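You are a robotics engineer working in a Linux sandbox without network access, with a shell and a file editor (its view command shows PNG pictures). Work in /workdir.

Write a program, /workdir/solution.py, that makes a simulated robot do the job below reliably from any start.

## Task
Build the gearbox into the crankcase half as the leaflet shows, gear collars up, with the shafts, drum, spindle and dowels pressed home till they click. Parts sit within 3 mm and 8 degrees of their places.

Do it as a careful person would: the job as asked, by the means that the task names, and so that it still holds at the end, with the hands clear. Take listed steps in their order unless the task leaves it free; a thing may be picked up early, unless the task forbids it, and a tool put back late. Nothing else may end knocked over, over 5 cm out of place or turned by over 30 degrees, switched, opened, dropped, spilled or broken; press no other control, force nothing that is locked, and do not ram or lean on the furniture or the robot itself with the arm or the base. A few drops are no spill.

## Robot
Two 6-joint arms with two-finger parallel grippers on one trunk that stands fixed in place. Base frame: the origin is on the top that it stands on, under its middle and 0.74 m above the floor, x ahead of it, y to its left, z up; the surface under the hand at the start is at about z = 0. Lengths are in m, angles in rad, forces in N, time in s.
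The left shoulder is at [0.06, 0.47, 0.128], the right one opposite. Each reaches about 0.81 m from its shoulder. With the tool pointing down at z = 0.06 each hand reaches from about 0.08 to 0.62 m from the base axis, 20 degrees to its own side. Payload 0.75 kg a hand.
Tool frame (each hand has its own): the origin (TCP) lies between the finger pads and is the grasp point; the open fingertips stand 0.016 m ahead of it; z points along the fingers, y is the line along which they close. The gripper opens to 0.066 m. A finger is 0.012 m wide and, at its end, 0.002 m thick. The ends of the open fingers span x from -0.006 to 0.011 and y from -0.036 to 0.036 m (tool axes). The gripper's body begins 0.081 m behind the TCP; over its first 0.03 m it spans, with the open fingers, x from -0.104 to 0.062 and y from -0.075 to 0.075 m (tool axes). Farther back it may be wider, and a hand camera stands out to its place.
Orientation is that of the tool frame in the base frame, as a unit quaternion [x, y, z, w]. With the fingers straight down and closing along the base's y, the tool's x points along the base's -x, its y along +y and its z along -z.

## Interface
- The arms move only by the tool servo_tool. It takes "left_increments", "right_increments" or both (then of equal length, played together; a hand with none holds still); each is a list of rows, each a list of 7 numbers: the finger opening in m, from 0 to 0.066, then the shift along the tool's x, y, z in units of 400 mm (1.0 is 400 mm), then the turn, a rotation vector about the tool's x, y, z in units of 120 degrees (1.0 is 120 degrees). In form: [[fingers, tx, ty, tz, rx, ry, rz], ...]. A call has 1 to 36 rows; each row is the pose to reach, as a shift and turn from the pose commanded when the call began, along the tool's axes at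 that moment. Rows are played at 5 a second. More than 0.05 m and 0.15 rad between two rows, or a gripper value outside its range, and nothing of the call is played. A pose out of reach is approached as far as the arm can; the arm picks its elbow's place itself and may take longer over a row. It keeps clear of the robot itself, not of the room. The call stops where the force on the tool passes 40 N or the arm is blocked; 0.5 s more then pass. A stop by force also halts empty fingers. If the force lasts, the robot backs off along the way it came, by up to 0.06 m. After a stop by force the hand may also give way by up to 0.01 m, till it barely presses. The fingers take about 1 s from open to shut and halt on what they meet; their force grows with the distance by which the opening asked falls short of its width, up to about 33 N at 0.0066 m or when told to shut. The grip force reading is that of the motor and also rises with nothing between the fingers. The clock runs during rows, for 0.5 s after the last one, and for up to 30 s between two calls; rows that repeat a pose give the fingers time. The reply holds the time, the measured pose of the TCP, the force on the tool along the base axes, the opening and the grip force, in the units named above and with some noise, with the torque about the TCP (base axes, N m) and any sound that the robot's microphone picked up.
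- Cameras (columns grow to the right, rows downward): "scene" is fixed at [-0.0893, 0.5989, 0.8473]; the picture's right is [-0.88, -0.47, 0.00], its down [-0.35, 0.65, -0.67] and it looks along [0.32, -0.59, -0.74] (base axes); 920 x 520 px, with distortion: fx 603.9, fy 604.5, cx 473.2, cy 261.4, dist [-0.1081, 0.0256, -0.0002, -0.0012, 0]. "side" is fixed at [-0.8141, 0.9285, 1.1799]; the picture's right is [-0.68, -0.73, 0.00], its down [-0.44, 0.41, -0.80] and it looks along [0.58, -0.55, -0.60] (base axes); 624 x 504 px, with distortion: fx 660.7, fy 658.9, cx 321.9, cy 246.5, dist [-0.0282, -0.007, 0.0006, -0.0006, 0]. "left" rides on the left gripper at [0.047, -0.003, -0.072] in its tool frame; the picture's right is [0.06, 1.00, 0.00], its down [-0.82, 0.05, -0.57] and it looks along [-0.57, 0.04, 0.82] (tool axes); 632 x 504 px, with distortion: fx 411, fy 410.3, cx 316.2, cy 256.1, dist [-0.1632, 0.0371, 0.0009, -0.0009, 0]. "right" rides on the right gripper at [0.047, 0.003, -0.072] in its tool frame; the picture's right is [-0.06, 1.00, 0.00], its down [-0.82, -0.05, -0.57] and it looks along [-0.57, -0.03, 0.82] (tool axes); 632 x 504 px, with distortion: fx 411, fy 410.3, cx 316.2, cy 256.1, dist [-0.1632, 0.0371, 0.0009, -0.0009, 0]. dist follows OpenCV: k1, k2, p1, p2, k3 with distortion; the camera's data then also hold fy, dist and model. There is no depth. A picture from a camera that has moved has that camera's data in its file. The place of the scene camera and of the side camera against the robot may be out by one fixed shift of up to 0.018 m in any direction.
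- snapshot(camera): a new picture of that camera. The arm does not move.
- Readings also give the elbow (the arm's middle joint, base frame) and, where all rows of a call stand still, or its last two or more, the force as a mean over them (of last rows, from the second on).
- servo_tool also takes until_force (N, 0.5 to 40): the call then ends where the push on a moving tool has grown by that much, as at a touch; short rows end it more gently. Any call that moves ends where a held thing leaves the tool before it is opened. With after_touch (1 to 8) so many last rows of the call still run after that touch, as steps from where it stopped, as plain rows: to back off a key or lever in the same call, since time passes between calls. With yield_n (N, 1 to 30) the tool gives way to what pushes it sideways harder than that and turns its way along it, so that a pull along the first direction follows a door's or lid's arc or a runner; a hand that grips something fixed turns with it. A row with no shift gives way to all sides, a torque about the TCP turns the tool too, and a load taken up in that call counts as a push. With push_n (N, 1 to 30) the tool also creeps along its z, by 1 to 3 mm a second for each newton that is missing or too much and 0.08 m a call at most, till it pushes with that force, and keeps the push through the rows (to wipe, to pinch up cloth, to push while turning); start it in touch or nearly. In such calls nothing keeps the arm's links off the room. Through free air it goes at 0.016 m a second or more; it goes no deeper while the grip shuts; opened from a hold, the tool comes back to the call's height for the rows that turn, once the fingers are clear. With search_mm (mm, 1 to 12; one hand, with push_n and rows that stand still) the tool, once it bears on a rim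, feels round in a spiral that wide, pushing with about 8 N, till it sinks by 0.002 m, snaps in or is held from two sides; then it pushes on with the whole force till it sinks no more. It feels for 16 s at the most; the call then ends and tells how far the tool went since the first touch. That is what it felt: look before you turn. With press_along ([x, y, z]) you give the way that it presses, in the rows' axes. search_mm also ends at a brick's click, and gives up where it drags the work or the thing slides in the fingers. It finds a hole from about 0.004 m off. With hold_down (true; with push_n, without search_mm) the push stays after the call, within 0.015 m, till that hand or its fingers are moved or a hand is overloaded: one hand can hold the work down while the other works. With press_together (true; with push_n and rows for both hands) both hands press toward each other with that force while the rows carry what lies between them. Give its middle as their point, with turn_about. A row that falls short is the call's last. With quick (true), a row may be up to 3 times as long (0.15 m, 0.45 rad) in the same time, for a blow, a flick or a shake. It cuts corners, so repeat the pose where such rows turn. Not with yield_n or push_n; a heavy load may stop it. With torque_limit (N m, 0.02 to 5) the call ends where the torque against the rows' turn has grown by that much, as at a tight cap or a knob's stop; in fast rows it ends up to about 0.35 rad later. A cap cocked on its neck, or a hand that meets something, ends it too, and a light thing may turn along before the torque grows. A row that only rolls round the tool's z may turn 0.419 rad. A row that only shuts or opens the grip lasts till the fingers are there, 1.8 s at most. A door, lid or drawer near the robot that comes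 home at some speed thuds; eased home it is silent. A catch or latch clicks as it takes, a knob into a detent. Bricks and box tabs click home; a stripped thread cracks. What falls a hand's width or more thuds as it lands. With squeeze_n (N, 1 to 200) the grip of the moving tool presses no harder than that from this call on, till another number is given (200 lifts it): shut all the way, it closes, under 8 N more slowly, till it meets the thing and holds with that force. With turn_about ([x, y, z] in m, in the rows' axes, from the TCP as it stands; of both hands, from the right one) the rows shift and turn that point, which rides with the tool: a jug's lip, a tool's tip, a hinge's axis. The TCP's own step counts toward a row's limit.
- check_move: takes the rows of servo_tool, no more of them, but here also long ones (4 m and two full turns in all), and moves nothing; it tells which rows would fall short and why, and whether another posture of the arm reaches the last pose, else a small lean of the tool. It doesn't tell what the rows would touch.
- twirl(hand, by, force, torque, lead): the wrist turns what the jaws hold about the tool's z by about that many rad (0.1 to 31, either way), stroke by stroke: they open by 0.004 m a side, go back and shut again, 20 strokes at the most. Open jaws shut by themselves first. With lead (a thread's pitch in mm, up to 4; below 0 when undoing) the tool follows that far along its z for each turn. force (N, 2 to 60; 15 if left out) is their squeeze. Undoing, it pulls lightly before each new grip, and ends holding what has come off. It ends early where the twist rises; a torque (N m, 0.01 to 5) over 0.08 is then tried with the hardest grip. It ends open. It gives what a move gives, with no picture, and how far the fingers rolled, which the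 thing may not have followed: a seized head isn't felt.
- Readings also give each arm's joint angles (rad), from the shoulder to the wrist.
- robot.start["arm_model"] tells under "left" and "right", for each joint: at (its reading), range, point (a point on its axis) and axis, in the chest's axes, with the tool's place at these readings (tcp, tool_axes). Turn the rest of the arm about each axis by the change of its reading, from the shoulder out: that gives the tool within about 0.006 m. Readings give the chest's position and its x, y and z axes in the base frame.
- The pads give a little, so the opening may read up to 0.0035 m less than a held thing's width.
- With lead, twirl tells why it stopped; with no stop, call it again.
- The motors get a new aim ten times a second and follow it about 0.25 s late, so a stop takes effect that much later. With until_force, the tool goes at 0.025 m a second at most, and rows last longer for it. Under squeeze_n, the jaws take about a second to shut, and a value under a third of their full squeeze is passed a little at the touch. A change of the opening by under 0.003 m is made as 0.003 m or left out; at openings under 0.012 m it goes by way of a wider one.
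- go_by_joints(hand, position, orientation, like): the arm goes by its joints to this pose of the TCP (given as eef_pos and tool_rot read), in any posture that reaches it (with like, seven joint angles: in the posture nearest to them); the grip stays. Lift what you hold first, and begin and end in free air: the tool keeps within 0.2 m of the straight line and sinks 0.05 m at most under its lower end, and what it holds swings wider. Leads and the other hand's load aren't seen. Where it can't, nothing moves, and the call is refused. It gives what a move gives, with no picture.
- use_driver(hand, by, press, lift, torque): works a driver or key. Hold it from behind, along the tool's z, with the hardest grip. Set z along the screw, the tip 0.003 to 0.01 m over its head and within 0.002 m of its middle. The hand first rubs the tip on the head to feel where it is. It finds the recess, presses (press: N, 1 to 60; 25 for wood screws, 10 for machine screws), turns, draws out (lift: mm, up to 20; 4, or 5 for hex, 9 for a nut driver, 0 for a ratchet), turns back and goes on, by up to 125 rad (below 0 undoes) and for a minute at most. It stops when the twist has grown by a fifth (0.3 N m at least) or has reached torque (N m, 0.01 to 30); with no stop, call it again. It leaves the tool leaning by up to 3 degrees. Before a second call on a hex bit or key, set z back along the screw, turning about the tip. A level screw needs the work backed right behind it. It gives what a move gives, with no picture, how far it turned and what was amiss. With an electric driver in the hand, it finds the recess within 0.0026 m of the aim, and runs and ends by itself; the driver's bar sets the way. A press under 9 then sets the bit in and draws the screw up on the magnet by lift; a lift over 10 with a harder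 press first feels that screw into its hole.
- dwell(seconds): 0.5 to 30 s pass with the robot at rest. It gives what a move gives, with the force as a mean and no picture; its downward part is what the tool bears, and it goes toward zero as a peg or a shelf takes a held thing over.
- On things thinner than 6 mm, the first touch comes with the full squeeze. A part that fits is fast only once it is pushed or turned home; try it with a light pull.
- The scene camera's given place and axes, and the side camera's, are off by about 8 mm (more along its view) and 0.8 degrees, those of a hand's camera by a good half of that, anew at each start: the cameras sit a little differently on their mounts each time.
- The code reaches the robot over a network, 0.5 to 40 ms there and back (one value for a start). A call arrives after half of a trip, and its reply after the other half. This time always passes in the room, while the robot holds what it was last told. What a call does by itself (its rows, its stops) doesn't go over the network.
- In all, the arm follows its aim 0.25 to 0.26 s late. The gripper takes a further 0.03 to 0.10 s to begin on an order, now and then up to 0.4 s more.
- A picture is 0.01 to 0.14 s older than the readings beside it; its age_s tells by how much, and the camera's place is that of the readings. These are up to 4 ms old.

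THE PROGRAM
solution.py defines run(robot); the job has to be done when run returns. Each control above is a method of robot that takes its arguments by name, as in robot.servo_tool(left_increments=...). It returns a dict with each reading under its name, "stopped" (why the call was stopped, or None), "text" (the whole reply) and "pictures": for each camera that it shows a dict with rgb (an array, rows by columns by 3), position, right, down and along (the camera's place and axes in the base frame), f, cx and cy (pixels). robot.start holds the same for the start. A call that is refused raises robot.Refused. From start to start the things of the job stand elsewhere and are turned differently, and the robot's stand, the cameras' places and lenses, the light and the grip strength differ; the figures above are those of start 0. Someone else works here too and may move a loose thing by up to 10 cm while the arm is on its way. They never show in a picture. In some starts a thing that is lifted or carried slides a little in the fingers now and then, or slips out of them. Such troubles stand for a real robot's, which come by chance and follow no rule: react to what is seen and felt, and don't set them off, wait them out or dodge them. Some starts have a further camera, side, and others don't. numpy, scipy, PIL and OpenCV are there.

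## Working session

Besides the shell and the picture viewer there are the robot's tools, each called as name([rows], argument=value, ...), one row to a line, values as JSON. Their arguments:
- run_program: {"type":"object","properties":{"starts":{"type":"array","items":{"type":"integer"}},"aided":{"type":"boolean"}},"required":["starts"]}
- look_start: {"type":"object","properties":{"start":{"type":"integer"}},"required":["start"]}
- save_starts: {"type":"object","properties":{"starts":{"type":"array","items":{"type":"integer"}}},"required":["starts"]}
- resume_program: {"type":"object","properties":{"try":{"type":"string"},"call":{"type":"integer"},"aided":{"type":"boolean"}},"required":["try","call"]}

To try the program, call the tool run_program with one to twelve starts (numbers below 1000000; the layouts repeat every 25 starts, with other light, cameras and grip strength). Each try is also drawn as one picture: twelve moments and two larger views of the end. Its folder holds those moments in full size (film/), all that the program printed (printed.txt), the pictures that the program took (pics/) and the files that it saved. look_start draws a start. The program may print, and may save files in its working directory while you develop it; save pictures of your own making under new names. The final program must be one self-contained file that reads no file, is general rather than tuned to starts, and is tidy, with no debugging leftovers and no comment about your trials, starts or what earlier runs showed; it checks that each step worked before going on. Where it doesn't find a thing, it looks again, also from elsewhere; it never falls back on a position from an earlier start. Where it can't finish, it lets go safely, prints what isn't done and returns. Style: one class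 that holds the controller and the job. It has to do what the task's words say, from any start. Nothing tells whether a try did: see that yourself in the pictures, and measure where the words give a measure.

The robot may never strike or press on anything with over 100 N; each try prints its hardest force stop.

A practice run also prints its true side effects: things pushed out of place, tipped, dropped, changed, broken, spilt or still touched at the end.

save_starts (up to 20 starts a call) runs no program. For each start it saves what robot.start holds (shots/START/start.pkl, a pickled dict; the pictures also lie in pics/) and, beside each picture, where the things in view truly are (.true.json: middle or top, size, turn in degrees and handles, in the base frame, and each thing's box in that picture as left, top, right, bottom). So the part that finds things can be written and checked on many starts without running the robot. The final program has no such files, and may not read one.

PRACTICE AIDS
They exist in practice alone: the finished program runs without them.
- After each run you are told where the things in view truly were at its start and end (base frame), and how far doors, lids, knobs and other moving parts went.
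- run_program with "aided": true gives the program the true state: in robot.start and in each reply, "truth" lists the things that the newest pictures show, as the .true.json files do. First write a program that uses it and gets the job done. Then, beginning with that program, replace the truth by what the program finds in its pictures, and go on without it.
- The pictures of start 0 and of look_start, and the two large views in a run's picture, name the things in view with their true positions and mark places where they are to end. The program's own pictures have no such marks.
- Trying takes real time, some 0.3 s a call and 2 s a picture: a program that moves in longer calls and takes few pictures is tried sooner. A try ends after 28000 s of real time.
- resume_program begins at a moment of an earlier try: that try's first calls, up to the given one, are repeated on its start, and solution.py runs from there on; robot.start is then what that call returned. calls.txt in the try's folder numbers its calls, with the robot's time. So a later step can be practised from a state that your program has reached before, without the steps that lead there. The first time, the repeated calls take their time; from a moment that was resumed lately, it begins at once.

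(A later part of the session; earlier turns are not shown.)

View /workdir/tmp/m.png

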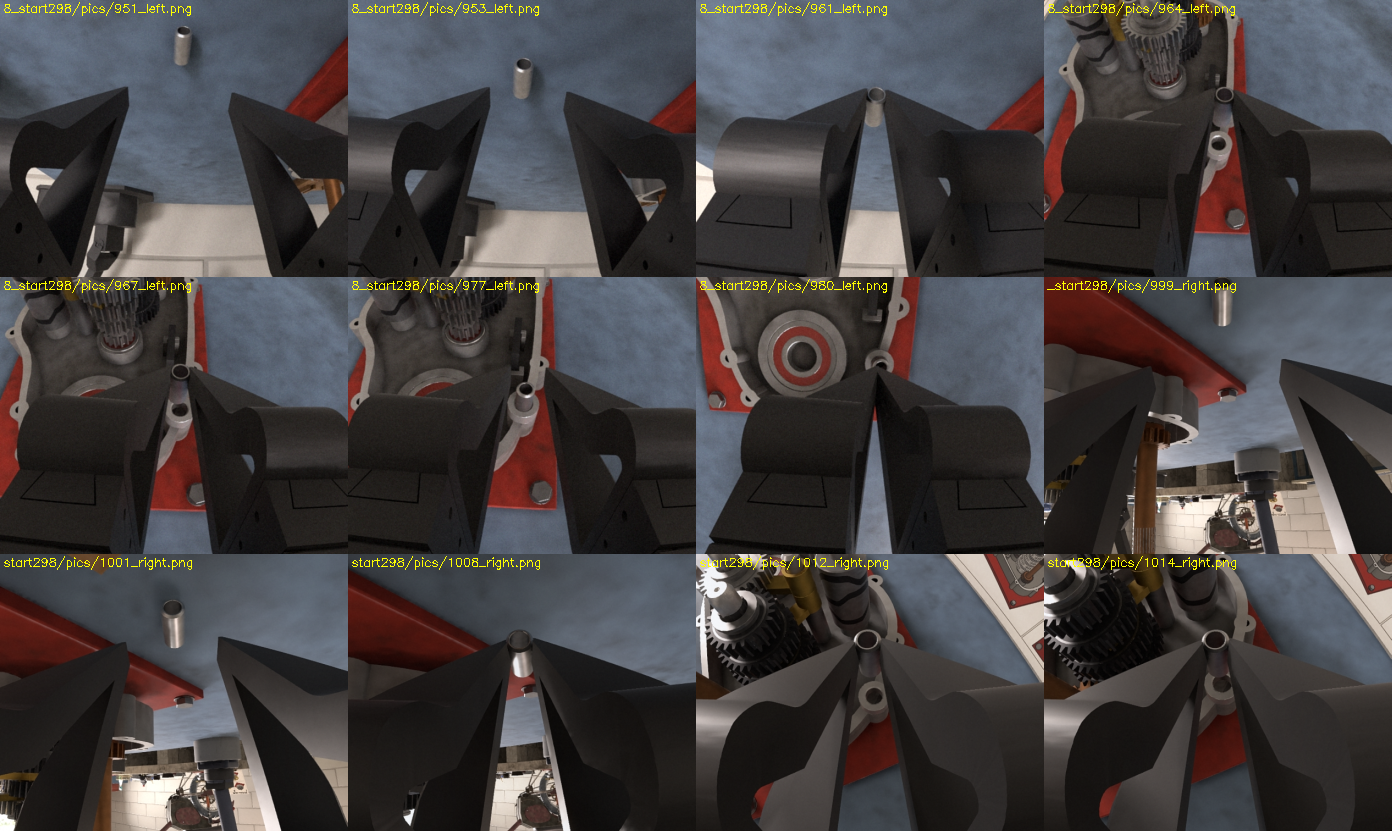

